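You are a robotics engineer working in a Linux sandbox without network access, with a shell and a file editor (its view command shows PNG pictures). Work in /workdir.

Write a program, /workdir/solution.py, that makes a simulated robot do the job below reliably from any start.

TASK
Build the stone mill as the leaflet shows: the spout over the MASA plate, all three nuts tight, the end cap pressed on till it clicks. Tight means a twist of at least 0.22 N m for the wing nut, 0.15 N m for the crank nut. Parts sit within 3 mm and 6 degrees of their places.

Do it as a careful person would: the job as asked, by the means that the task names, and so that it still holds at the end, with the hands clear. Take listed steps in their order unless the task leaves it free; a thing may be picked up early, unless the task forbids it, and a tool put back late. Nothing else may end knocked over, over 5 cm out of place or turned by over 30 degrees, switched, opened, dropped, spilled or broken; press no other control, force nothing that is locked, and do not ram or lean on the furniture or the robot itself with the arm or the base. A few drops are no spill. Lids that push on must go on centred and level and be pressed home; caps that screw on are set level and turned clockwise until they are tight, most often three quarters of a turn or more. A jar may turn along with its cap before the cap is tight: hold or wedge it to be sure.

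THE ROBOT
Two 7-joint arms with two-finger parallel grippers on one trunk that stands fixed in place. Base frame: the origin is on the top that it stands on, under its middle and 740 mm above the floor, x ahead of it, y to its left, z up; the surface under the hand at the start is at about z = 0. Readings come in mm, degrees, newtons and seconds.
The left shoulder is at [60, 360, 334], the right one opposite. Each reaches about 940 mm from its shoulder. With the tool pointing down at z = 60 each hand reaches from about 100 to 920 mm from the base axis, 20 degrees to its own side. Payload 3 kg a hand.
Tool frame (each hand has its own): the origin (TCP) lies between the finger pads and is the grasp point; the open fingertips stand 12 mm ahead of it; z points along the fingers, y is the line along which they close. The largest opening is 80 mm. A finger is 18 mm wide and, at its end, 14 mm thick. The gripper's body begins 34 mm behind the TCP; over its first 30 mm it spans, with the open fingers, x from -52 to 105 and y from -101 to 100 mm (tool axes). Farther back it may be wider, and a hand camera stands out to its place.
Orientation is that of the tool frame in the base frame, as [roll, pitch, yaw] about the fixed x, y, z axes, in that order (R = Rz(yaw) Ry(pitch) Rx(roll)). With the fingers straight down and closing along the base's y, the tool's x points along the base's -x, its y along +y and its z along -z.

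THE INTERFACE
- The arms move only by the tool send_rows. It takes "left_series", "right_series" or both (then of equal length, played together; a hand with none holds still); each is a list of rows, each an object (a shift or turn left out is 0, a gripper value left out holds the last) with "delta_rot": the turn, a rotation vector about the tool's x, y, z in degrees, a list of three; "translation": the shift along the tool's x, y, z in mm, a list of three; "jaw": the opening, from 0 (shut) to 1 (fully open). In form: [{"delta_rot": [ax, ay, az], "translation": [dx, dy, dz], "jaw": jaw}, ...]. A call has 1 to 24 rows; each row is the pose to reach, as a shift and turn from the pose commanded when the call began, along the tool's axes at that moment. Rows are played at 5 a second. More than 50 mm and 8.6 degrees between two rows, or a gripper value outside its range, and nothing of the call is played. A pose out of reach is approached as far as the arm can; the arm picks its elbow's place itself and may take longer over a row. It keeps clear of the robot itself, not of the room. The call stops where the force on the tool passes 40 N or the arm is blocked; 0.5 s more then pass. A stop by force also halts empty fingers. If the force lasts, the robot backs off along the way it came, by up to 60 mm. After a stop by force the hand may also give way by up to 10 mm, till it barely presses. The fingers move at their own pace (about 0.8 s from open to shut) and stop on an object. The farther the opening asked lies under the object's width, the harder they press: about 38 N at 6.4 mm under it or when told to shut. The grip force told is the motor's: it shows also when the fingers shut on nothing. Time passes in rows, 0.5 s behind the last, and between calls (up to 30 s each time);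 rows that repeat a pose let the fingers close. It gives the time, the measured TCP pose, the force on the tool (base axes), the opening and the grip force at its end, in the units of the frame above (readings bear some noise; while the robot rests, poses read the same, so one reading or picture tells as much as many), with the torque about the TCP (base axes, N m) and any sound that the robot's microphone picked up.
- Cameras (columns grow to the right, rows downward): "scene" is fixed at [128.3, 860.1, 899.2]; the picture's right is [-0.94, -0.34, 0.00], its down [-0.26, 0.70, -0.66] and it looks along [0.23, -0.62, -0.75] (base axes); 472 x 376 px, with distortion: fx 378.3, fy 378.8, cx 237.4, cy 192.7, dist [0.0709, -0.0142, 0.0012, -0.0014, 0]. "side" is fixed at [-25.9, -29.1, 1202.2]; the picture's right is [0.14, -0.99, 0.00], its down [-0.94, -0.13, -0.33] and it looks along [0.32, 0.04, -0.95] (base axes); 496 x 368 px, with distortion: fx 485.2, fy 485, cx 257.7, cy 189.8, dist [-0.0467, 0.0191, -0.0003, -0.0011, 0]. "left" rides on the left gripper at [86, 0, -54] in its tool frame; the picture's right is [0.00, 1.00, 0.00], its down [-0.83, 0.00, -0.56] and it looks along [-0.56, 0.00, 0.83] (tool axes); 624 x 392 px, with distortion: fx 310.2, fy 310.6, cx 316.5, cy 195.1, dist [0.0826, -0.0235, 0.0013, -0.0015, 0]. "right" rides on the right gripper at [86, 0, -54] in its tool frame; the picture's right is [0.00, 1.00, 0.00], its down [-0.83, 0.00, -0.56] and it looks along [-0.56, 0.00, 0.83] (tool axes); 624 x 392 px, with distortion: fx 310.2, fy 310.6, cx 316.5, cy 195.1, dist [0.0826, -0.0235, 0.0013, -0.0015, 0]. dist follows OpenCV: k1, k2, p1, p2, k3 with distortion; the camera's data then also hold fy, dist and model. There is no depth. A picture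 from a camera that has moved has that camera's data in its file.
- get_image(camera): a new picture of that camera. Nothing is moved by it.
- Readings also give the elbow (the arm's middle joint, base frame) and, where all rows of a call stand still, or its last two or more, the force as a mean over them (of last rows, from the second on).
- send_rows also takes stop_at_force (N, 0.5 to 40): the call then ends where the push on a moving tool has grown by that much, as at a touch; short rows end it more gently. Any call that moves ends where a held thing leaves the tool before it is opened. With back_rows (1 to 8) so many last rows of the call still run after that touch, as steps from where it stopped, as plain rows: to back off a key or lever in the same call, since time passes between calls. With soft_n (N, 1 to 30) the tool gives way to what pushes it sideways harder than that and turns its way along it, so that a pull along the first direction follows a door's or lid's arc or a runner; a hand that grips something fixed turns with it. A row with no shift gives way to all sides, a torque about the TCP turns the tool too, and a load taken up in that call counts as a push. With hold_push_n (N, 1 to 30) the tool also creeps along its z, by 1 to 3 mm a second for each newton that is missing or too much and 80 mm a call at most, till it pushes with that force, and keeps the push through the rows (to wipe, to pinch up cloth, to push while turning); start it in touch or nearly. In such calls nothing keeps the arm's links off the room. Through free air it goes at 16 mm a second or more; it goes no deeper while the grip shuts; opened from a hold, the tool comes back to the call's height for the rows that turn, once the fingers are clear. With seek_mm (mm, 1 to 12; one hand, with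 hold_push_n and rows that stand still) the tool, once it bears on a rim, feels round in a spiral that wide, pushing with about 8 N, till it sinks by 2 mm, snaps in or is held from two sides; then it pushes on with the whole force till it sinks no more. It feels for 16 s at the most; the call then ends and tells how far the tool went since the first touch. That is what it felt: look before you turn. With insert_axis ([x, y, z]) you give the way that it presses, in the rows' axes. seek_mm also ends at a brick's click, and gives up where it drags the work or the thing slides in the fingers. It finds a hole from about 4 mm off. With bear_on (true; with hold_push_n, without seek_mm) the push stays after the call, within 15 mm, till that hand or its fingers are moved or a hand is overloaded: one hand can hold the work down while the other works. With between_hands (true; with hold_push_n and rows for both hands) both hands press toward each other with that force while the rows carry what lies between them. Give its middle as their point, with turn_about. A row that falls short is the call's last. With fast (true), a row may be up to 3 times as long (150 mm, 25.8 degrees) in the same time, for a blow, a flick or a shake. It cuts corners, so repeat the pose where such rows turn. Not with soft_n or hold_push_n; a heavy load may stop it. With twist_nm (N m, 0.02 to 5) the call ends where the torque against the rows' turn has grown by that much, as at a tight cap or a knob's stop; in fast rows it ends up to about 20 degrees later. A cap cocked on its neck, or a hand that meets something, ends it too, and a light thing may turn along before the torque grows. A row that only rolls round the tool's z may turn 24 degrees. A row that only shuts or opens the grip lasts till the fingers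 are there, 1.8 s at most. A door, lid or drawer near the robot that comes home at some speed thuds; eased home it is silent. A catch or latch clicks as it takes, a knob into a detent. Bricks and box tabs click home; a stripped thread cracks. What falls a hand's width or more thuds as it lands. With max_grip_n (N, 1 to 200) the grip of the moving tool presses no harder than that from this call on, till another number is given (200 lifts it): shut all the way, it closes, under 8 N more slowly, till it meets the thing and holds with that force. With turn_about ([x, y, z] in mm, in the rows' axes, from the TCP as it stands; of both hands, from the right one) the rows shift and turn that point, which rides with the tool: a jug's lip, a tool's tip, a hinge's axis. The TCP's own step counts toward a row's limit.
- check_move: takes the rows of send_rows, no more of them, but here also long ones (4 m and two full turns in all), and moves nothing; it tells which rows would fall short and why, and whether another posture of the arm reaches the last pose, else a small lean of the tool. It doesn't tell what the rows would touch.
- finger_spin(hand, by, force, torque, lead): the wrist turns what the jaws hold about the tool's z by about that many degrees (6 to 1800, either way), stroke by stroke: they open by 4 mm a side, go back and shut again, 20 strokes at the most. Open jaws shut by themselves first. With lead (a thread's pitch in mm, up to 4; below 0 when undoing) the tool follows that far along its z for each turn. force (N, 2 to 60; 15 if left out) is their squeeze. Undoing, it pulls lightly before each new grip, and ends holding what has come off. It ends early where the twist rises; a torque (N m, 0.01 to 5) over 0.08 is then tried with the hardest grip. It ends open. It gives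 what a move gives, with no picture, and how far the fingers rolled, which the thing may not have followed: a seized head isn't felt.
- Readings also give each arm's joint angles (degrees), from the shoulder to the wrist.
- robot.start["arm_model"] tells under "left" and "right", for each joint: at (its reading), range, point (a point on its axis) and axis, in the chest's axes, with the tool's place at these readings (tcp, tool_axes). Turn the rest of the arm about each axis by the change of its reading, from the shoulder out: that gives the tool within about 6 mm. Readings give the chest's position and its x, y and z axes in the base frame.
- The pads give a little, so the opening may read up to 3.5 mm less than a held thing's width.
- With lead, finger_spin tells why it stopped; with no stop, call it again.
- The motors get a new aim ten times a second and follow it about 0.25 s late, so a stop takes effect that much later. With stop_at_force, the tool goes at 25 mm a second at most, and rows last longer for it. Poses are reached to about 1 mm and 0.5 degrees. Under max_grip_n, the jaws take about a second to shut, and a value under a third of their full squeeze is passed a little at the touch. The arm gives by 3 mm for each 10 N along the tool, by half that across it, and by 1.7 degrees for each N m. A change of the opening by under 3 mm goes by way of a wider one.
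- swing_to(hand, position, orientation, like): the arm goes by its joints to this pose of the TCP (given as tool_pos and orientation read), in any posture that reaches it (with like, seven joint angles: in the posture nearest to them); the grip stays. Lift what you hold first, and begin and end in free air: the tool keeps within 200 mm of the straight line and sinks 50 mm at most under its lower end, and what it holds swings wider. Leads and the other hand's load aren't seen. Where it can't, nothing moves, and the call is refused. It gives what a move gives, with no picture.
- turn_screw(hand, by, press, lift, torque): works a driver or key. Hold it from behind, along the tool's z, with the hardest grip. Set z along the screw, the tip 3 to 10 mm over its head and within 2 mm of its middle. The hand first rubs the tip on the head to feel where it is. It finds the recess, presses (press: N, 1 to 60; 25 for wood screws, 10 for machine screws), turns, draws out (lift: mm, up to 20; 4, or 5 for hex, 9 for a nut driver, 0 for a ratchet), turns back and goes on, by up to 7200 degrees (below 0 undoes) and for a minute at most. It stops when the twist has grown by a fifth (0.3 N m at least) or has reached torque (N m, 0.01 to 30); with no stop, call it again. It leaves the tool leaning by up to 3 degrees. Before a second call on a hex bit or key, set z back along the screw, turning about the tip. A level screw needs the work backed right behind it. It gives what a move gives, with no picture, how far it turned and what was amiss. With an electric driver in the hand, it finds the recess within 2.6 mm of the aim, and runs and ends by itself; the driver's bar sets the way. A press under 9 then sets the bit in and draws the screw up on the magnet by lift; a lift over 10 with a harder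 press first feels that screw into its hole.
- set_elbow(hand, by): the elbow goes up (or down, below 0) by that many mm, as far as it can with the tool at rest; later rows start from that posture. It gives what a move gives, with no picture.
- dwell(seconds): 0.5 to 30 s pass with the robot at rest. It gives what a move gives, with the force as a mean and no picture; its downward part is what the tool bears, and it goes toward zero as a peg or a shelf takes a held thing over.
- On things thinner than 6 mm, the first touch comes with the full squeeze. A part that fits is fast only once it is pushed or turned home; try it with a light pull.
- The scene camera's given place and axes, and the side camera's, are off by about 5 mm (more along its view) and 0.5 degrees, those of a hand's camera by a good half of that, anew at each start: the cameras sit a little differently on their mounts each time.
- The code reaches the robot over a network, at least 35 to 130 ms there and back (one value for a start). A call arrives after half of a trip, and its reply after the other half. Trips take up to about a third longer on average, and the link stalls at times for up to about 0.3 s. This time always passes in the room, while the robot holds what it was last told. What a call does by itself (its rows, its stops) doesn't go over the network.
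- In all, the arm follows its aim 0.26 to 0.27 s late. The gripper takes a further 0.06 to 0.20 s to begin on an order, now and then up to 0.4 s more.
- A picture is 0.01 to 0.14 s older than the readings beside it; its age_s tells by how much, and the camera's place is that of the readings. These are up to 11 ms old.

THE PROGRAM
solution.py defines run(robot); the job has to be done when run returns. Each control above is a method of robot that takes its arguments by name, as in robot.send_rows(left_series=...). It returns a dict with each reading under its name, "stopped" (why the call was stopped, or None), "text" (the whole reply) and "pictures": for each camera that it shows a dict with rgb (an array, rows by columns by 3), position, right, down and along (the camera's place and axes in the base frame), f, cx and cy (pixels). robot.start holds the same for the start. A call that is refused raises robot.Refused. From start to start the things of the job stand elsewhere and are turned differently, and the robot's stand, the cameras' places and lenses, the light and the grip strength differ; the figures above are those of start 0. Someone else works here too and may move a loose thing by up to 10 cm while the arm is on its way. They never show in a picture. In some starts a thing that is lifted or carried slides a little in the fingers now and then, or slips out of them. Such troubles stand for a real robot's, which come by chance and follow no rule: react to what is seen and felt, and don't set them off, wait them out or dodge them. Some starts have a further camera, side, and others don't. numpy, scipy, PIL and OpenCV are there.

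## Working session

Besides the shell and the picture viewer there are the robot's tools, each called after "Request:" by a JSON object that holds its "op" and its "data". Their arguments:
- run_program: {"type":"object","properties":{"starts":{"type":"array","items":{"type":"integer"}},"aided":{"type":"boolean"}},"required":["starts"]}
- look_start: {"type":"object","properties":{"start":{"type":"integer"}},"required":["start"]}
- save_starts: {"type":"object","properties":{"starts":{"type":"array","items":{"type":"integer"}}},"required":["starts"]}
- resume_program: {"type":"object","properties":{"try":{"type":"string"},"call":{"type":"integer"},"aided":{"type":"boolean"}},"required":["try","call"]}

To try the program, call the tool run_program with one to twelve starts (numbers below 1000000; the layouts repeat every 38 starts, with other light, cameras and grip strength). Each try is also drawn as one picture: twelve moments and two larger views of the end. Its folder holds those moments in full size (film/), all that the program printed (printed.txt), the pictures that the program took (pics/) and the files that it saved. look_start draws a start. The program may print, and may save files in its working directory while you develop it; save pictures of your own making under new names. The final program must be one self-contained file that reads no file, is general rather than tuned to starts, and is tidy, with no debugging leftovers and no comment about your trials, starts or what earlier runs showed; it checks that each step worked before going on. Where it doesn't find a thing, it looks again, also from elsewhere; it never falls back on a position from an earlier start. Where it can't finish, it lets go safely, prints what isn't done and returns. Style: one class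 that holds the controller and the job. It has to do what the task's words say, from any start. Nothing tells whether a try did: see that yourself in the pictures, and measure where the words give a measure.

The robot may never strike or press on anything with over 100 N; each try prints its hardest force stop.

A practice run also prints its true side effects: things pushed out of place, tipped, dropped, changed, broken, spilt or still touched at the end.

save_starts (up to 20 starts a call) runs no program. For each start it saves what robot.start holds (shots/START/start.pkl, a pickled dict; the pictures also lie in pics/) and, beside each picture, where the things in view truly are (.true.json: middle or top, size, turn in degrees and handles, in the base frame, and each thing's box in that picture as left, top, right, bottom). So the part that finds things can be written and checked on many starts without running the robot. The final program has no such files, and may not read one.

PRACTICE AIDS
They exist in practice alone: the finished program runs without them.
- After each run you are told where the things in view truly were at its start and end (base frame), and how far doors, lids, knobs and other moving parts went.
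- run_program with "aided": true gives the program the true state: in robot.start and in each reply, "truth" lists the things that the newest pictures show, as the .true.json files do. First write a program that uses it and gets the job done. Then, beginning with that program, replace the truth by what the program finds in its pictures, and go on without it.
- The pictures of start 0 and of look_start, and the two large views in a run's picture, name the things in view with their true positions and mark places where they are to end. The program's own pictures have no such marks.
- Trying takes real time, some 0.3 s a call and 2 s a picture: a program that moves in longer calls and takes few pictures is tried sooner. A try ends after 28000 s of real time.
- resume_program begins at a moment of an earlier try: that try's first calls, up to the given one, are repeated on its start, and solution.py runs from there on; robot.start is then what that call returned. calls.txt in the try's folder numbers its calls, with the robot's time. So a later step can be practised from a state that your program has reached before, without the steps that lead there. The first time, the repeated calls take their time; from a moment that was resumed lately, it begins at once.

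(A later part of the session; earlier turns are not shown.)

```bash
cd /workdir; cat src/o_plan.py src/p_steps.py
```

```text
    # ------------------------------------------------------------ choosing a hand and a grasp

    def grasp_gaps(self, part, poses, tools, openings, rise):
        """The room that the hand has on its way up from each tool pose, with the part left at each pose."""
        seated = [other for other in self.parts.values() if other.seated and other is not part]
        near = [(other.shape, other.pose) for other in seated]
        loose = self.bodies([other.name for other in seated + [part]]) + self.stand
        itself, back = [(part.shape, np.eye(4))], inv(poses)
        gap = np.full(len(tools), 40.0)
        for height in np.linspace(0, rise, int(rise / 20) + 2):
            rows = np.flatnonzero(gap > 0)
            if not len(rows):
                break
            placed = raised(tools[rows], height)
            local, fingers = back[rows] @ placed, placed_fingers(placed, openings[rows])
            snug = np.min([body_distance(near, fingers, 10), fingers[..., 2],
                           body_distance(itself, placed_fingers(local, openings[rows]), 10)], 0) - FINGER_BALLS[:, 3]
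            gap[rows] = np.min([gap[rows], 100 * snug.min(1), self.gaps(fingers, FINGER_BALLS[:, 3], loose, -50),
                                self.gaps(placed_balls(placed, HAND_BALLS), HAND_BALLS[:, 3], near + loose + self.guards),
                                (body_distance(itself, placed_balls(local, HAND_BALLS), 60) - HAND_BALLS[:, 3]).min(1) + 3], 0)
        return gap

    def stations(self, part, poses, grasps, rise):
        """How hard it is for each hand to come down on the part at each pose with each grasp, and its joints above."""
        poses, size = np.array(poses), (2, len(poses), len(grasps))
        tools = (poses[:, None] @ np.array([grasp.pose for grasp in grasps])).reshape(-1, 4, 4)
        _, first, same = np.unique(np.round(tools.reshape(-1, 16) * 100 + 0.123), True, True, axis=0)
        openings = np.array([grasp.opening for grasp in grasps])[first % len(grasps)]
        gap = self.grasp_gaps(part, poses[first // len(grasps)], tools[first], openings, rise)
        roomy = np.flatnonzero(gap > 2)
        joints, costs = np.zeros((2, len(first), 7)), np.full((2, len(first)), np.inf)
        chains = np.stack([raised(tools[first[roomy]], height) for height in np.linspace(rise, 0, int(rise / 70) + 2)], 1)
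        for k, hand in enumerate(self.HANDS if len(roomy) else ()):
            joints[k, roomy], costs[k, roomy] = self.postures(hand, chains)
        costs += (np.clip(14 - gap, 0, 20) / 7) ** 2
        for hand, tool in part.shunned:
            apart = inv(tool) @ tools[first]
            costs[self.HANDS.index(hand)] += 3 * np.exp(-norm(apart[:, :3, 3], axis=1) / 60 - 3 * (3 - apart[:, :3, :3].trace(0, 1, 2)))
        return Record(poses=poses, grasps=grasps, costs=costs[:, same].reshape(size), joints=joints[:, same].reshape(*size, 7))

    @staticmethod
    def varied(part, grasp, change):
        """The grasp slid, turned, set off sideways and leaned by shares of its leeway; it draws the part along as it shuts."""
        tool = part.pose @ grasp.pose
        slide, spin, offset, lean = change * (*part.kind.leeway, 25)
        moved = tool @ turn(y=lean)
        middle = tool[:3, 3] + slide * (1 + norm(moved[:2, 2])) * unit(np.cross(tool[:3, 1], (0, 0, 1)))
        moved = shift(*middle) @ turn(z=spin) @ shift(*-tool[:3, 3]) @ moved @ shift(y=offset)
        moved = raised(moved, lowest_tip(tool) - lowest_tip(moved))
        opening = min(max(grasp.opening - 4, grasp.width + 6) + 2 * abs(offset), 80)
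        return Record(pose=inv(part.pose) @ moved, width=grasp.width, opening=opening, offset=offset, exact=False,
                      cost=1 + tilt_of(moved @ DOWN) / 30 + abs(offset) / 15 + abs(change[0]))

    def holds(self, part):
        """The handiest ways to take the part from where it lies; if the usual grasps are hard, roomier ones are bred from them."""
        rise = self.pick_rise(part)
        usual = self.handiest(self.stations(part, [part.pose], part.kind.grasps, rise), 12)
        if self.least_cost(usual) < 5.5:
            return usual
        upper = [grasp for grasp in part.kind.grasps if (part.pose @ grasp.pose)[2, 2] < -0.3]
        parents, changes, grasps = self.random.integers(len(upper), size=1200), self.random.uniform(-1, 1, (1200, 4)), []
        changes[::2, 2] = 0
        for spread in (0.3, 0.2, 0.1):
            brood = [self.varied(part, upper[k], change) for k, change in zip(parents, changes)]
            gap = self.grasp_gaps(part, np.array([part.pose] * len(brood)), np.array([part.pose @ grasp.pose for grasp in brood]),
                                  np.array([grasp.opening for grasp in brood]), rise)
            roomiest = np.argsort(-np.minimum(gap, 10), kind="stable")[:150]
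            grasps += [brood[k] for k in roomiest]
            parents = np.repeat(parents[roomiest], 8)
            changes = np.clip(np.repeat(changes[roomiest], 8, 0) + self.random.normal(0, spread, (1200, 4)), -1, 1)
        return self.handiest(self.stations(part, [part.pose], usual.grasps + grasps, rise), 12)

    def plan_rake(self, part):
        """The best way to draw the bridge sideways over the table, with the fingertips behind it, to where it can be grasped."""
        moves, rise, balls = [], self.pick_rise(part), part.kind.balls
        for side, length in product(SIDES, (45, 70)):
            rakes = [turned(grasp, side) for grasp in RAKES]
            there = part.pose @ shift(y=length if side else -length)
            starts, ends = (self.stations(part, [pose], rakes, rise) for pose in (part.pose, there))
            room = self.gaps(placed_balls(there[None], balls), balls[:, 3], self.bodies([part.name]) + self.stand, -500)[0]
            after = min(self.least_cost(self.stations(part, [there], part.kind.grasps, rise)), 20)
            moves.append(self.best_transfer(starts, ends, self.transfer_costs(starts, ends) + after + max(10 - room, 0), False))
        return min(moves, key=lambda move: move.cost)

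    @staticmethod
    def least_cost(stations):
        return (stations.costs + [grasp.cost for grasp in stations.grasps]).min(initial=np.inf)

    @staticmethod
    def handiest(stations, count):
        """The same stations with only the grasps that suit them best."""
        costs = stations.costs.min((0, 1)) + [grasp.cost for grasp in stations.grasps]
        keep = [k for k in np.argsort(costs)[:count] if np.isfinite(costs[k])]
        return Record(poses=stations.poses, grasps=[stations.grasps[k] for k in keep],
                      costs=stations.costs[:, :, keep], joints=stations.joints[:, :, keep])

    @staticmethod
    def transfer_costs(starts, ends):
        """The cost of each transfer, by hand, pose at the start, pose at the end and grasp."""
        swivel = np.abs(starts.joints[:, :, None] - ends.joints[:, None])[..., [2, 4]].sum(-1) / 150
        return starts.costs[:, :, None] + ends.costs[:, None] + swivel + [grasp.cost for grasp in starts.grasps]

    def best_transfer(self, starts, ends, costs, final):
        h, _, i, k = np.unravel_index(costs.argmin(), costs.shape)
        return Record(hand=self.HANDS[h], grasp=starts.grasps[k], pose=ends.poses[i], cost=costs.min(), final=final,
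                      pick_joints=starts.joints[h, 0, k], place_joints=ends.joints[h, i, k])

    def pick_rise(self, part):
        if part.on_mill:
            return max(self.step_for(part).way[-1, 2] + 16 - part.pose[2, 3], 30)
        return max(60.0, apply(part.pose, part.kind.balls[:, :3])[:, 2].max() + 15)

    def seat_stations(self, part, step):
        ends = self.handiest(self.stations(part, step.poses, [g for g in part.kind.grasps if g.exact], step.rise), 300)
        if part.sort == "crank":
            costs = np.array([max(self.plan_pair(pose @ turn(z=drift)).cost for drift in (-8, 3)) for pose in step.poses])
            ends.costs += 2 * (np.minimum(costs, 25) - min(costs.min(), 25))[:, None]
        return ends

    def plan_direct(self, part, ends):
        starts = self.stations(part, [part.pose], ends.grasps, self.pick_rise(part))
        return self.best_transfer(starts, ends, self.transfer_costs(starts, ends), True)

    def plan_carry(self, hand, poses, rise):
        """The best transfer of the held part, just as it sits in the fingers, to one of the poses."""
        load, side = self.load[hand], self.HANDS.index(hand)
        grasp = Record(**{**vars(load.grasp), "pose": inv(load.pose)})
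        spots = self.stations(load.part, poses, [grasp], rise)
        joints = spots.joints[side, :, 0]
        costs = spots.costs[side, :, 0] + np.abs(joints - self.joints(hand))[:, [2, 4]].sum(1) / 150
        return Record(hand=hand, grasp=grasp, pose=poses[costs.argmin()], place_joints=joints[costs.argmin()], cost=costs.min())

    def free_poses(self, part):
        """Poses on the open table in which the part can be put down, in groups by place, the handiest first."""
        spots = table_grid((160, 600), (self.base[1, 3] - 500, self.base[1, 3] + 440), 25).reshape(-1, 3)
        yaws = range(0, part.kind.outline_period or part.kind.period or 1, 15 if part.kind.period == 90 else 30)
        poses = np.array([[shift(*spot) @ turn(z=yaw) @ part.kind.rest for yaw in yaws] for spot in spots])
        balls = part.kind.balls[::max(1, len(part.kind.balls) // 40)]
        bodies = self.bodies([part.name]) + self.stand + [(KEEP_FREE, self.base)]
        room = self.gaps(placed_balls(poses.reshape(-1, 4, 4), balls), balls[:, 3] + 20, bodies, -500).reshape(len(spots), -1)
        costs = np.hypot(spots[:, 0] - 400, (spots[:, 1] - part.pose[1, 3] / 2) / 2) / 150 - room.max(1) / 15
        chosen = []
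        for k in np.argsort(costs):
            if room[k].max() > 0 and all(norm(spots[k] - spots[other]) > 90 for other in chosen):
                chosen.append(k)
        return [poses[k, room[k] > 0] for k in chosen[:10]]

    def plan_relay(self, part, ends):
        """The best transfer to a spot on the table from which the seat can be reached; its cost is that of both ways."""
        starts, ends, best = self.holds(part), self.handiest(ends, 16), Record(cost=np.inf)
        for tried, poses in enumerate(self.free_poses(part) if starts.grasps else ()):
            onward = self.transfer_costs(self.stations(part, poses, ends.grasps, self.pick_rise(part)), ends).min((0, 2, 3))
            for k in np.argsort(onward)[:3]:
                if onward[k] < best.cost:
                    spots = self.stations(part, like_poses(poses[k], part.kind), starts.grasps, 40)
                    relay = self.best_transfer(starts, spots, self.transfer_costs(starts, spots) + onward[k], False)
                    best = min(best, relay, key=lambda transfer: transfer.cost)
            if best.cost < starts.costs.min() + ends.costs.min() + 4 + tried:
                break
        return best

    def plan_pair(self, crank):
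        """The best postures for one hand to turn the crank nut while the other forks the pin of a crank at this pose."""
        nut = shift(*self.base[:2, 3], NUT_HOME["crank nut"]) @ turn(z=yaw_of(crank))
        grasps = [pinch((0, 0, over(5, 0)), side, 0, 26) for side in SIDES]
        rolls = np.array([[raised(nut @ grasp.pose, 50)] + [nut @ grasp.pose @ turn(z=share * NUT_STROKE) for share in (0, 0.8, 0, -0.8)]
                          for grasp in grasps])
        lunges = np.array([[crank @ fork.pose @ shift(z=-back) for back in (70, 0)] for fork in FORKS])
        room = np.minimum(*(self.hand_gaps(lunges[:, k], FORKS[0].opening) for k in (0, 1)))
        best = Record(cost=np.inf)
        for hand, helper in (self.HANDS, self.HANDS[::-1]):
            above, turn_costs = self.postures(hand, rolls)
            behind, fork_costs = self.postures(helper, lunges)
            fork_costs = fork_costs + [fork.cost for fork in FORKS] + np.where(room > 4, 0, np.inf)
            for i, k in product(np.flatnonzero(turn_costs < np.inf), np.flatnonzero(fork_costs < np.inf)):
                turning = solve_joints(self.arms[hand], rolls[i], np.tile(above[i], (5, 1)), 8)[0]
                forking = solve_joints(self.arms[helper], lunges[k], np.tile(behind[k], (2, 1)), 8)[0]
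                gap = min(self.partner_gap(hand, turning, joints) for joints in forking)
                cost = turn_costs[i] + fork_costs[k] + (max(25 - gap, 0) / 10) ** 2
                if gap > 8 and cost < best.cost:
                    best = Record(hand=hand, helper=helper, grasp=grasps[i], pose=nut, pick_joints=above[i], fork=FORKS[k],
                                  fork_joints=behind[k], cost=cost)
        return best

    def partner_gap(self, hand, joints, other_joints):
        """The least gap between the arm at any of these joints and the other arm; their links are given more room."""
        sets = []
        for arm, some in ((self.arms[hand], joints), (self.arms[self.other(hand)], other_joints[None])):
            sets += [np.concatenate([link_balls(arm, some), placed_balls(tool_poses(arm, some), HAND_BALLS)], 1),
                     np.r_[arm.balls[:, 3] + 20, HAND_BALLS[:, 3]]]
        return ball_gaps(*sets).min()

    def righting_stations(self, part):
        """Where and how a part that has tipped over can be let go so that it stands up."""
        spots = [apply(poses[0], part.shape.middle)[:2] for poses in self.free_poses(part)[:5]]
        poses = [shift(*spot) @ turn(z=yaw) @ pose for spot, yaw, pose in product(spots, range(0, 360, 30), part.kind.righted)]
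        grasps = [grasp for grasp in part.kind.grasps if (part.kind.rest @ grasp.pose)[2, 2] < -0.55]
        return self.handiest(self.stations(part, poses, grasps, 40), 300)

    def plan_transfer(self, part, ends):
        """The best way to take the part to one of the stations, or else to a spot from which there is one."""
        if not ends.grasps:
            raise Trouble(f"no hand can take the {part.name} to its place")
        best = self.plan_direct(part, ends)
        if best.cost > ends.costs.min() + 6 + 6 * part.relays:
            relay = self.plan_relay(part, ends)
            best = relay if relay.cost + 3 < best.cost else best
        if np.isinf(best.cost):
            raise Trouble(f"no hand can take hold of the {part.name}")
        return best

    # ------------------------------------------------------------ where each part belongs

    def on_spindle(self, height):
        """The pose on the spindle's axis at this height; the spindle leans until the bush is in."""
        spindle = self.parts["spindle"]
        return (spindle.pose if spindle.seated else raised(self.base, SPINDLE_FOOT)) @ shift(z=height - SPINDLE_FOOT)

    def step_for(self, part):
        """The poses in which the part is let go, and the way down to them from where it first meets its mate.

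        The way is a list of points that rise; short tells how far the part slides on by itself.
        """
        name, mill, top = part.sort, self.base, SPINDLE_FOOT + SPINDLE.high[2]
        runner, crank = self.parts["runner stone"], self.parts["crank"]
        short = part.kind.short
        if name == "wing nut":
            taken = [other.pose[:3, 3] for other in self.parts.values() if other.sort == name and other.seated]
            posts = [mill @ shift(0, y, 160) for y in (POST_Y, -POST_Y)]
            seat = next(post for post in posts if all(norm(post[:3, 3] - place) > 50 for place in taken))
            way = [seat @ shift(z=5.5)]
        elif name in ON_PIN:
            pin = crank.pose @ shift(-CRANK_ARM)
            seat, way = pin @ shift(z=GRIP_FOOT if name == "grip" else 66), [pin @ shift(z=CRANK.high[2])]
        elif name in ("trough", "bed stone", "spindle"):
            height, entry = {"trough": (18, 34), "bed stone": (21.5, 42), "spindle": (SPINDLE_FOOT, 52)}[name]
            seat, way = raised(mill, height), [raised(mill, entry)]
        elif name == "hopper":
            seat = shift(*runner.pose[:2, 3], 79.5)
            way = [raised(seat, top - 79.5)]
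        elif name == "bridge":
            seat, way = raised(mill, 140) @ turn(z=90), [raised(mill, 168), self.on_spindle(184), self.on_spindle(top)]
        elif name == "bush":
            seat, way = raised(mill, 140), [raised(mill, 154), self.on_spindle(160), self.on_spindle(top)]
        else:
            height = {"runner stone": 51.5, "feed worm": 66, "crank": CRANK_FOOT, "crank nut": top - 5}[name]
            seat, way = self.on_spindle(height + short), [self.on_spindle(top)]
        period = {"spindle": 5, "crank": 90, "wing nut": 15}.get(name, part.kind.period or 15)
        way = np.array([pose[:3, 3] for pose in [seat] + way])
        return Record(poses=[seat @ turn(z=angle) for angle in range(0, 360, period)], way=way, short=short,
                      free={"hopper": 95, "spindle": 16, "bed stone": 7}.get(name, 0),
                      rise=(170 if name == "trough" else way[-1, 2] + 16) - seat[2, 3])
```

```bash
cd /workdir; sed -n 1,290p src/q_work.py
```

```text
    # ------------------------------------------------------------ taking and putting

    def note(self, *what):
        pass

    def held_body(self, view):
        load = self.load[view.hand]
        return [(load.part.shape, view.tool @ load.pose)] if load else []

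    def localise(self, view):
        """Corrects the view's and the tool's pose by where the base shows in the view."""
        screens = [body for body in self.bodies() if body[0] is not BASE] + self.held_body(view)
        base, support = fit_pose([view], BASE, self.base, (1.2, 1.2, 1, 0.12, 0.12, 0.12), screens, shift(*view.tool[:3, 3]), 1)
        self.note("drift", untwist(inv(self.base) @ base), support)
        if support > 0.25:
            view.camera, view.tool = self.base @ inv(base) @ view.camera, self.base @ inv(base) @ view.tool
            self.bias[view.hand] = view.tool @ inv(view.reading)
        return view

    def fit_held(self, view, pose, spread, searches):
        """The held part's pose in the tool's frame that suits the view best, and its support."""
        shape = self.load[view.hand].part.shape
        fitted, support = fit_pose([view], shape, view.tool @ pose, spread, self.bodies(), view.tool, searches)
        return inv(view.tool) @ fitted, support

    def check_hold(self, view):
        """Follows the held part where it has slid or swung in the fingers."""
        load = self.load[view.hand]
        pivot = load.part.kind.pivot
        seen, support = self.fit_held(view, load.seen, SNUG, 1)
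        first = support
        for angles, gain in (((0,), 1.15), ((-9, 9, -18, 18, -27, 27, -36, 36), 1.4)):
            if support < (1.0 if len(angles) == 1 else 0.62) * load.support:
                fits = [self.fit_held(view, turn(y=angle) @ load.seen, (3, 0.5, 3, pivot / 3, max(pivot, abs(angle) / 4), pivot / 2.5), 2)
                        for angle in angles]
                best = max(fits, key=lambda fit: fit[1])
                if best[1] > gain * support + 0.02:
                    seen, support = best
        self.note("slid", untwist(seen @ inv(load.seen)), first, support, load.support)
        load.pose, load.seen = seen @ inv(load.seen) @ load.pose, seen
        if support < 0.3 * load.support:
            raise Trouble(f"the {load.part.name} does not sit in the fingers as it did")
        return view

    def confirm(self, part, views, spread, least=0.1):
        """Fits the part's pose to the views; the last of them has to bear it out."""
        before, part.trail = part.pose, [apply(part.pose, part.shape.middle)]
        self.refit(part, views, spread)
        score = self.score(part, views[-1:])
        self.note("confirm", untwist(inv(before) @ part.pose), score)
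        if score < least and part.seated:
            part.pose = before
        elif score < least:
            part.pose = None
            raise Trouble(f"the {part.name} is not where it was")

    def come_down(self, part, move):
        """Brings the open fingers to the part, and looks at it twice on the way."""
        hand, grasp = move.hand, move.grasp
        part.tried = [(hand, part.pose @ grasp.pose), (hand, move.pose @ grasp.pose)]
        self.set_jaws(hand, grasp.opening)
        self.travel(hand, move.pick_joints)
        rise, views = self.pick_rise(part), [self.look(hand)]
        self.confirm(part, views, ON_TABLE)
        goal = part.pose @ grasp.pose
        self.glide(hand, (raised(goal, rise), 5), (raised(goal, 7), 5), stop_at_force=6)
        self.confirm(part, views + [self.look(hand)], NEAR_TABLE, 0.06)
        self.glide(hand, (part.pose @ grasp.pose, 2), stop_at_force=5)

    def take_hold(self, part, move):
        hand, grasp = move.hand, move.grasp
        self.come_down(part, move)
        self.set_jaws(hand, 0)
        if abs(self.opening(hand) - grasp.width) > 2.5 + grasp.width / 15:
            self.set_jaws(hand, grasp.opening)
            raise Trouble(f"the fingers missed the {part.name}")
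        part.pose = shift(*grasp.offset * self.tool(hand)[:3, 1]) @ part.pose

    def rake(self, part):
        move = self.plan_rake(part)
        if np.isinf(move.cost):
            raise Trouble(f"no hand can get behind the {part.name}")
        way = move.pose @ inv(part.pose)
        self.come_down(part, move)
        self.glide(move.hand, (way @ self.commanded(move.hand), 4), stop_at_force=12)
        part.pose = shift(*-4 * unit(way[:3, 3])) @ way @ part.pose
        self.glide(move.hand, (shift(*-3 * unit(way[:3, 3])) @ self.tool(move.hand), 3))
        self.release(move.hand, move.grasp.opening, self.pick_rise(part))
        self.confirm(part, [self.look(move.hand)], ON_TABLE)

    def pick(self, part, move):
        hand, rise = move.hand, self.pick_rise(part)
        self.take_hold(part, move)
        view = self.look(hand)
        self.refit(part, [view])
        load = Record(part=part, pose=inv(view.tool) @ part.pose, grasp=move.grasp, opening=self.opening(hand))
        self.load[hand], part.on_mill = load, False
        load.seen, load.support = self.fit_held(view, load.pose, SNUG, 0)
        self.note("grasp", untwist(load.pose @ move.grasp.pose), load.support, self.opening(hand))
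        self.glide(hand, (raised(self.commanded(hand), rise), 12))
        load.weight = -self.state[hand + "_force"][2]

    def holding(self, hand, pose):
        """The tool pose that puts the held part at this pose."""
        return pose @ inv(self.load[hand].pose)

    def carried(self, hand):
        return self.tool(hand) @ self.load[hand].pose

    def carry(self, move, poses, rise):
        """Takes the held part to above its place, or to another of the poses if it has slid; returns the place and a view."""
        hand, load = move.hand, self.load[move.hand]
        for _ in range(4):
            self.travel(hand, move.place_joints)
            view = self.check_hold(self.look(hand))
            if norm(untwist(load.pose @ move.grasp.pose)) < 6:
                return move.pose, view
            move = self.plan_carry(hand, poses, rise)
            if np.isinf(move.cost):
                break
        raise Trouble(f"the {load.part.name} has slid too far in the fingers")

    def release(self, hand, opening, rise):
        self.load[hand] = None
        if all(self.set_jaws(hand, opening) for _ in range(3)):
            raise Trouble(f"the {hand} hand could not let go")
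        self.glide(hand, (raised(self.tool(hand), 15), 5), (raised(self.tool(hand), rise), 15))

    def put_down(self, part, move):
        hand = move.hand
        pose = self.carry(move, like_poses(move.pose, part.kind), 40)[0]
        self.glide(hand, *[(self.holding(hand, raised(pose, height)), pace) for height, pace in ((7, 5), (-4, 1))], stop_at_force=3)
        part.pose = pose
        part.relays += 1
        self.release(hand, move.grasp.opening, self.pick_rise(part))
        if part.kind.righted:
            part.pose, part.trail = None, [apply(pose, part.shape.middle)]
        else:
            self.confirm(part, [self.look(hand)], ON_TABLE)

    # ------------------------------------------------------------ seating a part

    def fit_crank(self, views, yaw, spread, held=()):
        """The crank's pose near this yaw that suits the views best, and its support."""
        shape = CRANK_WITH_GRIP if self.parts["grip"].seated else CRANK
        pose = shift(*self.base[:2, 3], CRANK_FOOT) @ turn(z=yaw)
        return fit_pose(views, shape, pose, spread, self.bodies(("crank",) + ON_PIN) + list(held))

    def sight_mate(self, view):
        """Fits the lean and the turn of the spindle, or of the crank once that is on."""
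        spindle, crank, held = self.parts["spindle"], self.parts["crank"], self.held_body(view)
        if crank.seated:
            droop = 0.2 if self.parts["crank nut"].done else 2.5
            pose, support = self.fit_crank([view], yaw_of(crank.pose), (0.5, 0.5, 0.3, droop, droop, 3), held)
            self.note("mate", untwist(inv(self.base) @ pose), support)
            if support > 0.15:
                self.place_crank(pose)
        elif spindle.seated:
            lean = 0.05 if self.parts["bush"].seated else 0.5
            upright = shift(*self.base[:2, 3], SPINDLE_FOOT) @ turn(z=yaw_of(spindle.pose))
            spindle.pose, support = fit_pose([view], SPINDLE, upright, (0.3, 0.3, 0.1, lean, lean, 6), self.bodies(["spindle"]) + held)
            self.note("mate", untwist(inv(self.base) @ spindle.pose), support)

    def place_crank(self, pose):
        moved = pose @ inv(self.parts["crank"].pose)
        for part in (self.parts[name] for name in ("crank", "grip", "end cap")):
            if part.seated:
                part.pose = moved @ part.pose

    def find_crank(self):
        """Looks from above how far the crank has turned, and from lower down as well if that leaves a doubt."""
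        hub, before, views = raised(self.base, CRANK_FOOT), yaw_of(self.parts["crank"].pose), []
        droop = 0.3 if self.parts["crank nut"].done else 2
        for height, elevations in ((250, (86, 74, 62)), (210, (58, 46)), (300, (70, 82))):
            self.fixtures["unseen"] = (solid(lathe([(0, 95), (90, 95)])), hub)
            try:
                more = self.look_from_above(self.HANDS, hub[:3, 3], height, elevations)
            finally:
                del self.fixtures["unseen"]
            views += [self.localise(view) for view in more]
            fits = [self.fit_crank(views, before + angle, (0.3, 0.3, 0.5, droop, droop, 4)) for angle in range(-176, 180, 8)]
            pose, support = max(fits, key=lambda fit: fit[1] * (1.3 if abs(wrap(yaw_of(fit[0]) - before)) < 15 else 1))
            self.note("crank", untwist(inv(self.base) @ pose), before, yaw_of(pose), support, np.array([fit[1] for fit in fits]))
            if support > 0.3:
                break
        if support < 0.15:
            raise Trouble("the crank is not to be seen on the spindle")
        self.place_crank(pose)

    def feel_in(self, hand, seat, way):
        """Lets the held part sink along its way. Where it comes to stand on a rim, it is rubbed round or set on anew.

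        Rubbing would drag the crank along, so on its pin the part is always lifted and aimed again.
        """
        load = self.load[hand]
        sort, near, on_pin = load.part.kind, min(5, (way[-1, 2] - seat[2, 3]) / 2.2), load.part.sort in ON_PIN
        loose = self.parts["spindle"].seated and not self.parts["bush"].seated and sort is not KINDS["bridge"]

        def tool_at(height, offset):
            x, y = (np.interp(height, way[:, 2], way[:, k]) + offset[k] for k in (0, 1))
            return self.holding(hand, shift(x, y, height) @ turn(z=offset[2]) @ shift(*-seat[:3, 3]) @ seat)

        middle, stalls, height = np.zeros(3), 0, self.carried(hand)[2, 3]
        for _ in range(60):
            rows = int(np.clip((height - seat[2, 3]) / (0.4 * sort.push) + (1 if sort.short else 3), 3, 12 if sort.push < 4 else 20))
            offsets = np.zeros((rows, 3))
            if stalls and (on_pin or (stalls % 3 != 0 if loose else stalls % 4 == 0)):
                offsets = np.tile(self.random.normal(size=3) * (1, 1, sort.slack) * min(0.4 + 0.12 * stalls, 2), (7, 1))
                self.glide(hand, (raised(self.commanded(hand), 3.5), 4), (tool_at(height + 3, middle + offsets[0]), 4))
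            elif stalls:
                offsets = spiral(min(0.8 + 0.7 * stalls, 3.5), sort.slack * min(stalls / 2, 2), self.random.uniform(0, 7))
            poses = [tool_at(height, middle + offset) for offset in offsets]
            if norm(untwist(inv(self.commanded(hand)) @ poses[0])[3:]) > 7:
                self.glide(hand, (poses[0], 4))
            self.bear_down(hand, poses, sort.push)
            force = np.array(self.state[hand + "_force"]) + (0, 0, load.weight)
            sunk, height = height - self.carried(hand)[2, 3], self.carried(hand)[2, 3]
            self.note("felt", stalls, height - seat[2, 3], middle + offsets[-1], force)
            stalled = sunk < 0.25 * sort.push * len(offsets) and (sunk < 1.8 or force[2] > sort.push / 2)
            if height < seat[2, 3] - 4:
                raise Trouble(f"the {load.part.name} went past its seat")
            if height - seat[2, 3] < (near if stalled else 2.5 if sort.short else -np.inf):
                return
            if sunk > 1.8:
                middle, stalls = middle + offsets[-1], 0
            stalls += stalled
            if norm(force[:2]) > 2.5:
                middle[:2] += force[:2] / 6 + 0.4 * unit(force[:2])
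            if stalled and on_pin:
                self.glide(hand, (tool_at(way[-1, 2] + 14, middle), 5))
                self.sight_mate(self.localise(self.check_hold(self.look(hand))))
                way, middle = self.step_for(load.part).way, np.zeros(3)
                height = way[-1, 2]
            elif stalled and stalls % 3 == 0:
                self.check_hold(self.localise(self.look(hand)))
                height = self.carried(hand)[2, 3]
            if stalls > 14:
                break
        raise Trouble(f"the {load.part.name} would not go down")

    def seat(self, part, move):
        """Takes the held part to its seat; returns the pose that it is to have there."""
        hand, step = move.hand, self.step_for(part)
        seat, view = self.carry(move, [move.pose] if part.sort == "crank" else step.poses, step.rise)
        for height, options in ((10, {}), (3, dict(stop_at_force=8))):
            self.sight_mate(self.localise(view or self.check_hold(self.look(hand))))
            step, view = self.step_for(part), None
            seat = min(step.poses, key=lambda pose: norm(untwist(inv(seat) @ pose)))
            self.glide(hand, (self.holding(hand, shift(*step.way[-1] + (0, 0, height) - seat[:3, 3]) @ seat), 10), **options)
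        if step.free:
            self.glide(hand, (raised(self.commanded(hand), -step.free), 5), stop_at_force=5)
        self.feel_in(hand, seat, step.way)
        self.note("seated at", untwist(inv(self.base) @ self.carried(hand)))
        return seat @ shift(z=-step.short)

    def check_seat(self, part, hand):
        """Looks whether the part lies where it belongs, in doubt from the side as well."""
        view = self.localise(self.look(hand))
        if part.sort in ON_PIN:
            self.sight_mate(view)
        seat, part.trail = part.pose, [apply(part.pose, part.shape.middle)]
        part.pose, support = fit_pose([view], part.shape, seat, (1.2, 1.2, 1.2, 1, 1, 3), self.bodies([part.name]))
        miss = untwist(inv(seat) @ part.pose)
        self.note("lies at", untwist(inv(self.base) @ part.pose), miss, support)
        if support < 0.4 or norm(miss[:3]) > 3 or norm(miss[3:5]) > 4:
            self.look_at_seat(part, [seat], 1.5, 0.15)
        if not part.seated:
            raise Trouble(f"the {part.name} is not in its seat")

    # ------------------------------------------------------------ nuts and the cap

    def free_turn(self, hand, part):
        """How far the tool can roll back and ahead; over the crank nut its body has to stay clear of the pin."""
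        arm, span, off = self.arms[hand], 180, 0
        if part.sort == "crank nut":
            span, off = NUT_STROKE, wrap(yaw_of(self.tool(hand)) - yaw_of(self.parts["crank"].pose), 180)
        low, high = np.sort((arm.limits[:, 6] - self.joints(hand)[6]) * np.sign(arm.axes[6] @ arm.tool[:3, 2]))
        return max(min(-low - 10, span - off), 0), min(high - 10, span + off)

    def roll(self, hand, part, angle, pace, torque):
        """Turns the gripped nut clockwise while bearing down on it; tells if its twist reached the torque."""
        count, before = int(np.ceil(angle / pace)), self.tool(hand)
        poses = [self.commanded(hand) @ turn(z=angle * k / count) for k in range(1, count + 1)]
        stopped = self.bear_down(hand, poses, 3, twist_nm=torque)
        rolled = wrap(yaw_of(before) - yaw_of(self.tool(hand)) - 150) + 150
        sunk = min(NUT_LEAD[part.sort] * rolled / 360, part.pose[2, 3] - NUT_HOME[part.sort])
        part.pose = shift(*np.array(self.state[hand + "_force"][:2]) / 20, -sunk) @ part.pose @ turn(z=-rolled)
        self.note("stroke", angle, rolled, torque, part.pose[:3, 3] - self.base[:3, 3], self.state[hand + "_moment"], self.state[hand + "_force"], self.opening(hand), stopped and stopped[:50])
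        return "torque" in (stopped or "") or self.state[hand + "_moment"][2] > 0.75 * torque
```

```bash
cd /workdir; sed -n 291,530p src/q_work.py; cat dev/hook_base.py
```

```text
    def regrip(self, hand, part, grasp, back):
        """Lets go of the nut, rolls back and grips it again."""
        over_nut = shift(*part.pose[:3, 3] + grasp.pose[:3, 3]) @ turn(z=yaw_of(self.commanded(hand) @ DOWN)) @ DOWN
        centred, count = inv(self.commanded(hand)) @ over_nut, int(np.ceil(back / 23.5))
        steps = [np.eye(4), centred] + [centred @ turn(z=-back * k / count) for k in range(1, count + 1)]
        self.play(hand, steps + steps[-1:], [part_span(part.shape) + 12] * len(steps) + [0])
        if abs(self.opening(hand) - grasp.width) > 4:
            raise Trouble(f"the fingers lost their grip on the {part.name}")

    def screw_down(self, part, move, strokes):
        """Runs the gripped nut down in quick strokes until it is snug, then turns it slowly; tells if it got tight."""
        hand, snug = move.hand, False
        for _ in range(strokes):
            ahead = self.free_turn(hand, part)[1]
            if ahead > 45 and snug:
                if self.roll(hand, part, min(ahead, 66), 3, 0.4 if part.sort == "wing nut" else 0.32):
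                    return True
                snug = False
            elif ahead > 25 and not snug:
                snug = self.roll(hand, part, ahead, 22.5, 0.15)
            back = self.free_turn(hand, part)[0]
            self.regrip(hand, part, move.grasp, back - back % 180 if part.kind.period else back)
        return False

    def tighten(self, part, move):
        tight = self.screw_down(part, move, 40)
        self.release(move.hand, part_span(part.shape) + 12, 40)
        if not tight:
            raise Trouble(f"the {part.name} would not get tight")

    def tighten_wing_nut(self, part):
        """Takes hold of a wing nut that is already on its thread, and tightens it."""
        spots = self.stations(part, [part.pose], [grasp for grasp in part.kind.grasps if grasp.exact], self.pick_rise(part))
        move = self.best_transfer(spots, spots, self.transfer_costs(spots, spots), True)
        if np.isinf(move.cost):
            raise Trouble(f"no hand can get at the {part.name} to tighten it")
        self.take_hold(part, move)
        self.tighten(part, move)
        self.check_nut(part, move.hand)

    def tighten_crank_nut(self, part):
        """One hand tightens the nut while the other forks the crank's pin, so that the spindle can't turn along."""
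        crank = self.parts["crank"].pose
        move = self.plan_pair(crank)
        self.note("pair", vars(move))
        if np.isinf(move.cost):
            raise Trouble("no hand can hold the crank while the other turns its nut")
        helper, fork = move.helper, move.fork
        part.pose = raised(move.pose, part.pose[2, 3] - move.pose[2, 3])
        self.take_hold(part, move)
        self.set_jaws(helper, fork.opening)
        self.travel(helper, move.fork_joints)
        try:
            self.glide(helper, (crank @ fork.pose @ shift(z=-70), 10), (crank @ fork.pose, 5), stop_at_force=5)
            self.set_jaws(helper, 0)
            if abs(self.opening(helper) - fork.width) > 3:
                raise Trouble("the fingers missed the crank's pin")
            self.set_jaws(helper, fork.width + 4)
            self.tighten(part, move)
        finally:
            self.set_jaws(helper, fork.opening)
            self.glide(helper, (crank @ fork.pose @ shift(z=-70), 10))
        self.check_nut(part, move.hand)

    def check_nut(self, part, hand):
        """Looks whether the nut has gone all the way down."""
        view, home = self.localise(self.look(hand)), NUT_HOME[part.sort]
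        fits = [fit_pose([view], part.shape, raised(part.pose, home + height - part.pose[2, 3]), (1, 1, 1.5, 0.1, 0.1, 15),
                         self.bodies([part.name])) for height in (0, 3.5, 7)]
        reckoned = part.pose[2, 3]
        part.pose = max(fits, key=lambda fit: fit[1] * (1.5 if abs(fit[0][2, 3] - reckoned) < 2 else 1))[0]
        self.note("nut lies at", untwist(inv(self.base) @ part.pose), [fit[1] for fit in fits])
        if part.pose[2, 3] > home + 3:
            raise Trouble(f"the {part.name} has stuck on its thread")

    def clicked(self):
        return any("snap" in sound or "click" in sound for sound in self.sounds)

    def press_home(self, hand):
        for force in (12, 22, 32):
            if not self.clicked():
                self.glide(hand, (raised(self.tool(hand), -4 - force / 3), 1), stop_at_force=force)
        self.note("sounds", self.sounds)
        if not self.clicked():
            raise Trouble("the end cap did not click")

    # ------------------------------------------------------------ the job

    def fit_part(self, part):
        """Takes the part one stage further; tells if it is fitted."""
        if part.kind.righted:
            move = self.plan_transfer(part, self.righting_stations(part))
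            self.note("righting", part.name, move.hand, move.final, move.cost, untwist(part.pose @ move.grasp.pose @ DOWN), untwist(move.pose @ move.grasp.pose @ DOWN))
            self.pick(part, move)
            self.put_down(part, move)
            return False
        if part.seated and part.sort not in NUT_HOME:
            return True
        if self.parts["crank"].seated and (part.sort != "crank nut" or part.seated):
            self.find_crank()
        if part.seated:
            (self.tighten_wing_nut if part.sort == "wing nut" else self.tighten_crank_nut)(part)
            return True
        if part.sort == "bridge" and not part.on_mill and self.hold_cost(part) > 12:
            self.rake(part)
            return False
        step = self.step_for(part)
        move = self.plan_transfer(part, self.seat_stations(part, step))
        hand = move.hand
        self.note("plan", part.name, move.hand, move.final, move.cost, untwist(move.grasp.pose @ DOWN))
        self.pick(part, move)
        if not move.final:
            self.put_down(part, move)
            return False
        self.sounds = []
        part.pose = self.seat(part, move)
        if part.sort == "end cap":
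            self.press_home(hand)
            part.pose = raised(part.pose, -1)
        if part.sort == "crank":
            part.pose = part.pose @ turn(y=-DROOP)
        if part.sort in NUT_HOME:
            part.pose, part.seated, self.load[hand] = self.carried(hand), True, None
        if part.sort == "wing nut":
            self.tighten(part, move)
            self.check_nut(part, hand)
            return True
        if part.sort == "crank nut":
            self.screw_down(part, move, 4)
            self.release(hand, move.grasp.opening, 40)
            return False
        part.seated = True
        self.release(hand, move.grasp.opening, step.rise)
        self.check_seat(part, hand)
        return True

    def withdraw(self, hand):
        """Lifts the hand straight up, clear of the mill if it is over it."""
        tool, load = self.tool(hand), self.load[hand]
        middle = self.carried(hand) if load else tool
        height = 225 if norm(middle[:2, 3] - self.base[:2, 3]) < 150 else 70
        if not load and (self.gripping(hand) or self.opening(hand) < 12):
            self.set_jaws(hand, self.opening(hand) + 30)
        if middle[2, 3] < height:
            self.glide(hand, (raised(tool, height - middle[2, 3]), 5), stop_at_force=20)

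    def set_aside(self, hand):
        part = self.load[hand].part
        for poses in self.free_poses(part):
            move = self.plan_carry(hand, np.concatenate([like_poses(pose, part.kind) for pose in poses]), 40)
            if move.cost < 10:
                return self.put_down(part, move)
        raise Trouble(f"there is no place to put the {part.name} down")

    def free_hand(self, hand):
        self.withdraw(hand)
        if self.load[hand]:
            self.set_aside(hand)

    def persist(self, part, work):
        """Repeats a piece of work until it tells that it is done, and picks up the thread after any trouble."""
        troubles = []
        for _ in range(16):
            try:
                for hand in self.HANDS if self.shaken else ():
                    self.free_hand(hand)
                self.shaken = False
                if part.pose is None:
                    self.search(part)
                if work(part):
                    return
            except self.troubles as error:
                self.note("TROUBLE", error)
                troubles, self.shaken = troubles + [str(error)], True
                part.shunned, part.tried = part.shunned + part.tried, []
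                if troubles.count(str(error)) > (1 if "nowhere" in str(error) else 3):
                    break
        raise Trouble(troubles[-1] if troubles else f"the {part.name} could not be brought to its seat")

    def hold_cost(self, part):
        return self.least_cost(self.holds(part))

    def make_room(self):
        """Moves aside those parts which the growing mill would put out of reach."""
        places, later = [part.pose for part in self.parts.values()], []
        for part in self.parts.values():
            step = self.step_for(part)
            near = part.pose is not None and norm((apply(part.pose, part.shape.middle) - self.base[:3, 3])[:2]) < 300
            ends = self.seat_stations(part, step) if near and part.sort != "trough" else None
            if ends and ends.grasps:
                cost = self.plan_direct(part, ends).cost - ends.costs.min() if part.sort == "spindle" else self.hold_cost(part)
                later.append((part, ends, cost))
            part.pose, part.seated = raised(step.poses[0], -step.short), True
        for part, place in zip(self.parts.values(), places):
            part.pose, part.seated = place, False
        for part, ends, cost in later:
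            self.note("room", part.name, cost, self.hold_cost(part))
            if cost > max(self.hold_cost(part) + 2, 5):
                with suppress(Trouble):
                    self.persist(part, lambda _: self.move_aside(part, ends))

    def move_aside(self, part, ends):
        move = self.plan_relay(part, ends)
        if np.isfinite(move.cost):
            self.pick(part, move)
            self.put_down(part, move)
        return True

    def build(self):
        """Fits the parts in the leaflet's order; it stops at a part that can't be brought to its seat."""
        self.survey()
        self.make_room()
        for part in self.parts.values():
            try:
                self.persist(part, self.fit_part)
                part.done = True
            except Trouble as trouble:
                if not part.seated:
                    raise
                print(f"Going on, although {trouble}.")

    def run(self):
        try:
            self.build()
        except self.troubles as trouble:
            print(f"Giving up: {trouble}.")
        finally:
            for step, hand in product((self.free_hand, self.park), self.HANDS):
                with suppress(*self.troubles):
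                    step(hand)
        undone = [name for name, part in self.parts.items() if not part.done]
        print("Not done: " + ", ".join(undone) if undone else "The mill is built.")


def run(robot):
    MillBuilder(robot).run()


import pickle,time,os,json,sys,traceback
np.set_printoptions(precision=1,suppress=True,linewidth=200)
LOG=open('log.txt','w') if os.path.basename(os.getcwd())!='workdir' else sys.stdout
def log(*a):print(*a,file=LOG,flush=True)
KEYS=('mount','bias','base','parts','fixtures','wall','clutter','load','extra')
class Dev(MillBuilder):
    nv=0;nc=0;tag='';extra=None
    def call(self,control,**a):
        t=time.time();h=a.get('hand') or ('left' if 'left_series' in a else 'right');t0=self.state['t']
        try:r=super().call(control,**a)
        except self.robot.Refused as e:
            log('  REFUSED',control,e);raise
        self.nc+=1;s=self.state
        x={k:v for k,v in a.items() if 'series' not in k and k not in('hand','position','orientation','like')}
        if control=='swing_to':x=f"like{np.array(a['like'])} q{self.joints(h)}"
        if control=='send_rows':r0=a[h+'_series'];x=f"n{len(r0)} {np.array(r0[-1]['translation'])}{np.array(r0[-1]['delta_rot'])} {x or ''}"
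        tx=' '.join(l for l in r['text'].split('\n') if not any(l.startswith(k) for k in('left_','right_','chest','t: ','stopped (')) and 'joints allow' not in l)
        log(f"  #{self.nc} {s['t']:.1f} {control[:5]} {h[0]} {x or ''} -> {s[h+'_tool_pos']} {s[h+'_orientation']} F{s[h+'_force']} M{s[h+'_moment']} o{s[h+'_opening']} g{s[h+'_grip_force']} {r['stopped'] or ''} {tx[:400]}")
        return r
    def look(self,hand):
        v=super().look(hand);self.nc+=1
        v.tag=self.tag+'-'+sys._getframe(1).f_code.co_name
        d={k:x for k,x in vars(v).items() if k!='tones'};d['rgb']=cv2.imencode('.png',v.rgb)[1]
        d['world']={n:(p.pose,p.seated) for n,p in self.parts.items()};d['load']={h:l and (l.part.name,l.pose) for h,l in self.load.items()};d['base']=self.base
        pickle.dump(d,open(f'v{self.nc:03d}_{v.tag.replace(" ","")}.pkl','wb'));log(f'  #{self.nc} look',hand,v.tag)
        return v
    def save(self,name):
        pickle.dump({'nc':self.nc,'st':{k:v for k,v in self.state.items() if k not in('pictures','truth')},**{k:getattr(self,k) for k in KEYS}},open(f'ck_{name.replace(" ","")}.pkl','wb'));log('CHECKPOINT',name,self.nc)
    def restore(self,f):
        d=pickle.load(open(f,'rb'))
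        for k,v in d.items():setattr(self,k,v)
        self.bias={h:np.eye(4) for h in self.HANDS}
        for p in self.parts.values():
            for k,v in vars(self.new_part(p.name)).items():
                if k in('kind','shape') or not hasattr(p,k):setattr(p,k,v)
    def inspect(self,part):
        self.tag=part.name;r=super().inspect(part);log('INSPECT',part.name,part.proven,None if part.pose is None or not r else round(self.score(part,r),2),None if part.pose is None else (part.pose[:2,3],round(yaw_of(part.pose),1)));return r
    def note(self,*a):
        if a[0]=='TROUBLE':print(f"{self.state['t']:.0f}s",a[1]);self.ntr=getattr(self,'ntr',0)+1;self.save(f'trouble{self.ntr}')
        log('   ',*[np.round(x,2).tolist() if isinstance(x,(np.ndarray,float,np.floating)) else x for x in a])
    def persist(self,part,work):
        self.tag=part.name;log('PART',part.name);super().persist(part,work);self.save(part.name+('' if part.seated else '_aside'))
    def cheat(self):
        s=self.s=int(os.getcwd().split('_start')[1].split('/')[0]);w=pickle.load(open('/workdir/dev/worlds.pkl','rb'))[s%38]
        self.base=w['base'];self.wall=w['wall'];bx,by=self.base[:2,3]
        self.fixtures={'base':(BASE,self.base),'leaflet':(LEAFLET,w['leaflet']),'div':(solid(block((-96,96),(-55,2),(0,88)),lathe([(0,102),(52,60)],190,-194),lathe([(0,90),(58,60)],-60,-179)),shift(bx+30,by-506))}
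        for n,P in w['parts'].items():self.parts[n].pose=P;self.parts[n].proven=True
        self.park('right');views=[]
        for h,k in(('left',1),('right',-1)):
            for d in((-100,120*k,0),(60,0,0),(-60,-60*k,0)):views+=self.look_from_above([h],self.base[:3,3]+d,380)
        self.calibrate(views);self.fixtures['base']=(BASE,self.base);log('CAL',self.base[:2,3],yaw_of(self.base),[untwist(m) for m in self.mount.values()]);self.save('cheat')
TN={'trough':('masa trough',(-14.5,0,12)),'bed stone':('bed stone',(0,0,15)),'runner stone':('runner stone',(0,0,22)),'feed worm':('feed worm',(0,0,25)),'hopper':('corn hopper',(0,0,27)),'bridge':('mill bridge',(0,0,6)),'bush':('bearing bush',(0,0,11)),'crank':('mill crank',(-37.5,0,37)),'grip':('crank grip',(0,0,27.5)),'wing nut':('wing nut',(0,0,10.5)),'crank nut':('crank nut',(0,0,8)),'end cap':('end cap',(0,0,8)),'spindle':('mill spindle',(0,0,95))}
class Spy:
    def __init__(s,r):s.r=r;s.truth=None
    def __getattr__(s,k):return getattr(s.r,k)
    def get_image(s,**a):
        x=s.r.get_image(**a);s.truth=x.get('truth');return x
def tline(b,part,pose):
    T=getattr(b.robot,'truth',None)
    if not T or pose is None:return ''
    n,c=TN[part.sort];c=apply(pose,c);ts=[t for t in T if t['name']==n]
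    if not ts:return f'{part.name}:unseen'
    t=min(ts,key=lambda t:norm(t['centre']-c))
    return f"{part.name}: true-bel{np.array(t['centre'])-c} @{np.array(t['centre'])-b.base[:3,3]} yaw{t['yaw']:.0f}/{yaw_of(pose):.1f} tilt{t['tilt']}/{tilt_of(pose):.1f} z{t['foot_top_z']}"
def truthlog(b,*names):
    o=[tline(b,l.part,b.carried(h)) for h,l in b.load.items() if l]+[tline(b,b.parts[n],b.parts[n].pose) for n in names]
    if any(o):log('    TRUE',' | '.join(o))
def _wrap(name,after):
    f=getattr(MillBuilder,name)
    def g(self,*a,**k):
        r=f(self,*a,**k);after(self,*a);return r
    setattr(Dev,name,g)
_wrap('sight_mate',lambda b,v:truthlog(b,*[n for n in('spindle','crank') if b.parts[n].seated][-1:]))
_wrap('check_seat',lambda b,p,*a:truthlog(b,p.name,*['spindle']*(b.parts['spindle'].seated and p.name!='spindle')))
_wrap('find_crank',lambda b:truthlog(b,'crank','crank nut'))
_wrap('tighten',lambda b,p,*a:truthlog(b,p.name))
def chain(b,names):
    for n in names:
        p=b.parts[n]
        try:b.persist(p,b.fit_part)
        except Exception as e:
            log('FAILED',n,repr(e),traceback.format_exc() if not isinstance(e,Trouble) else '');print('FAILED',n,e)
            for h,l in b.load.items():
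                if l:b.look(h);truthlog(b)
            return False
    return True
```

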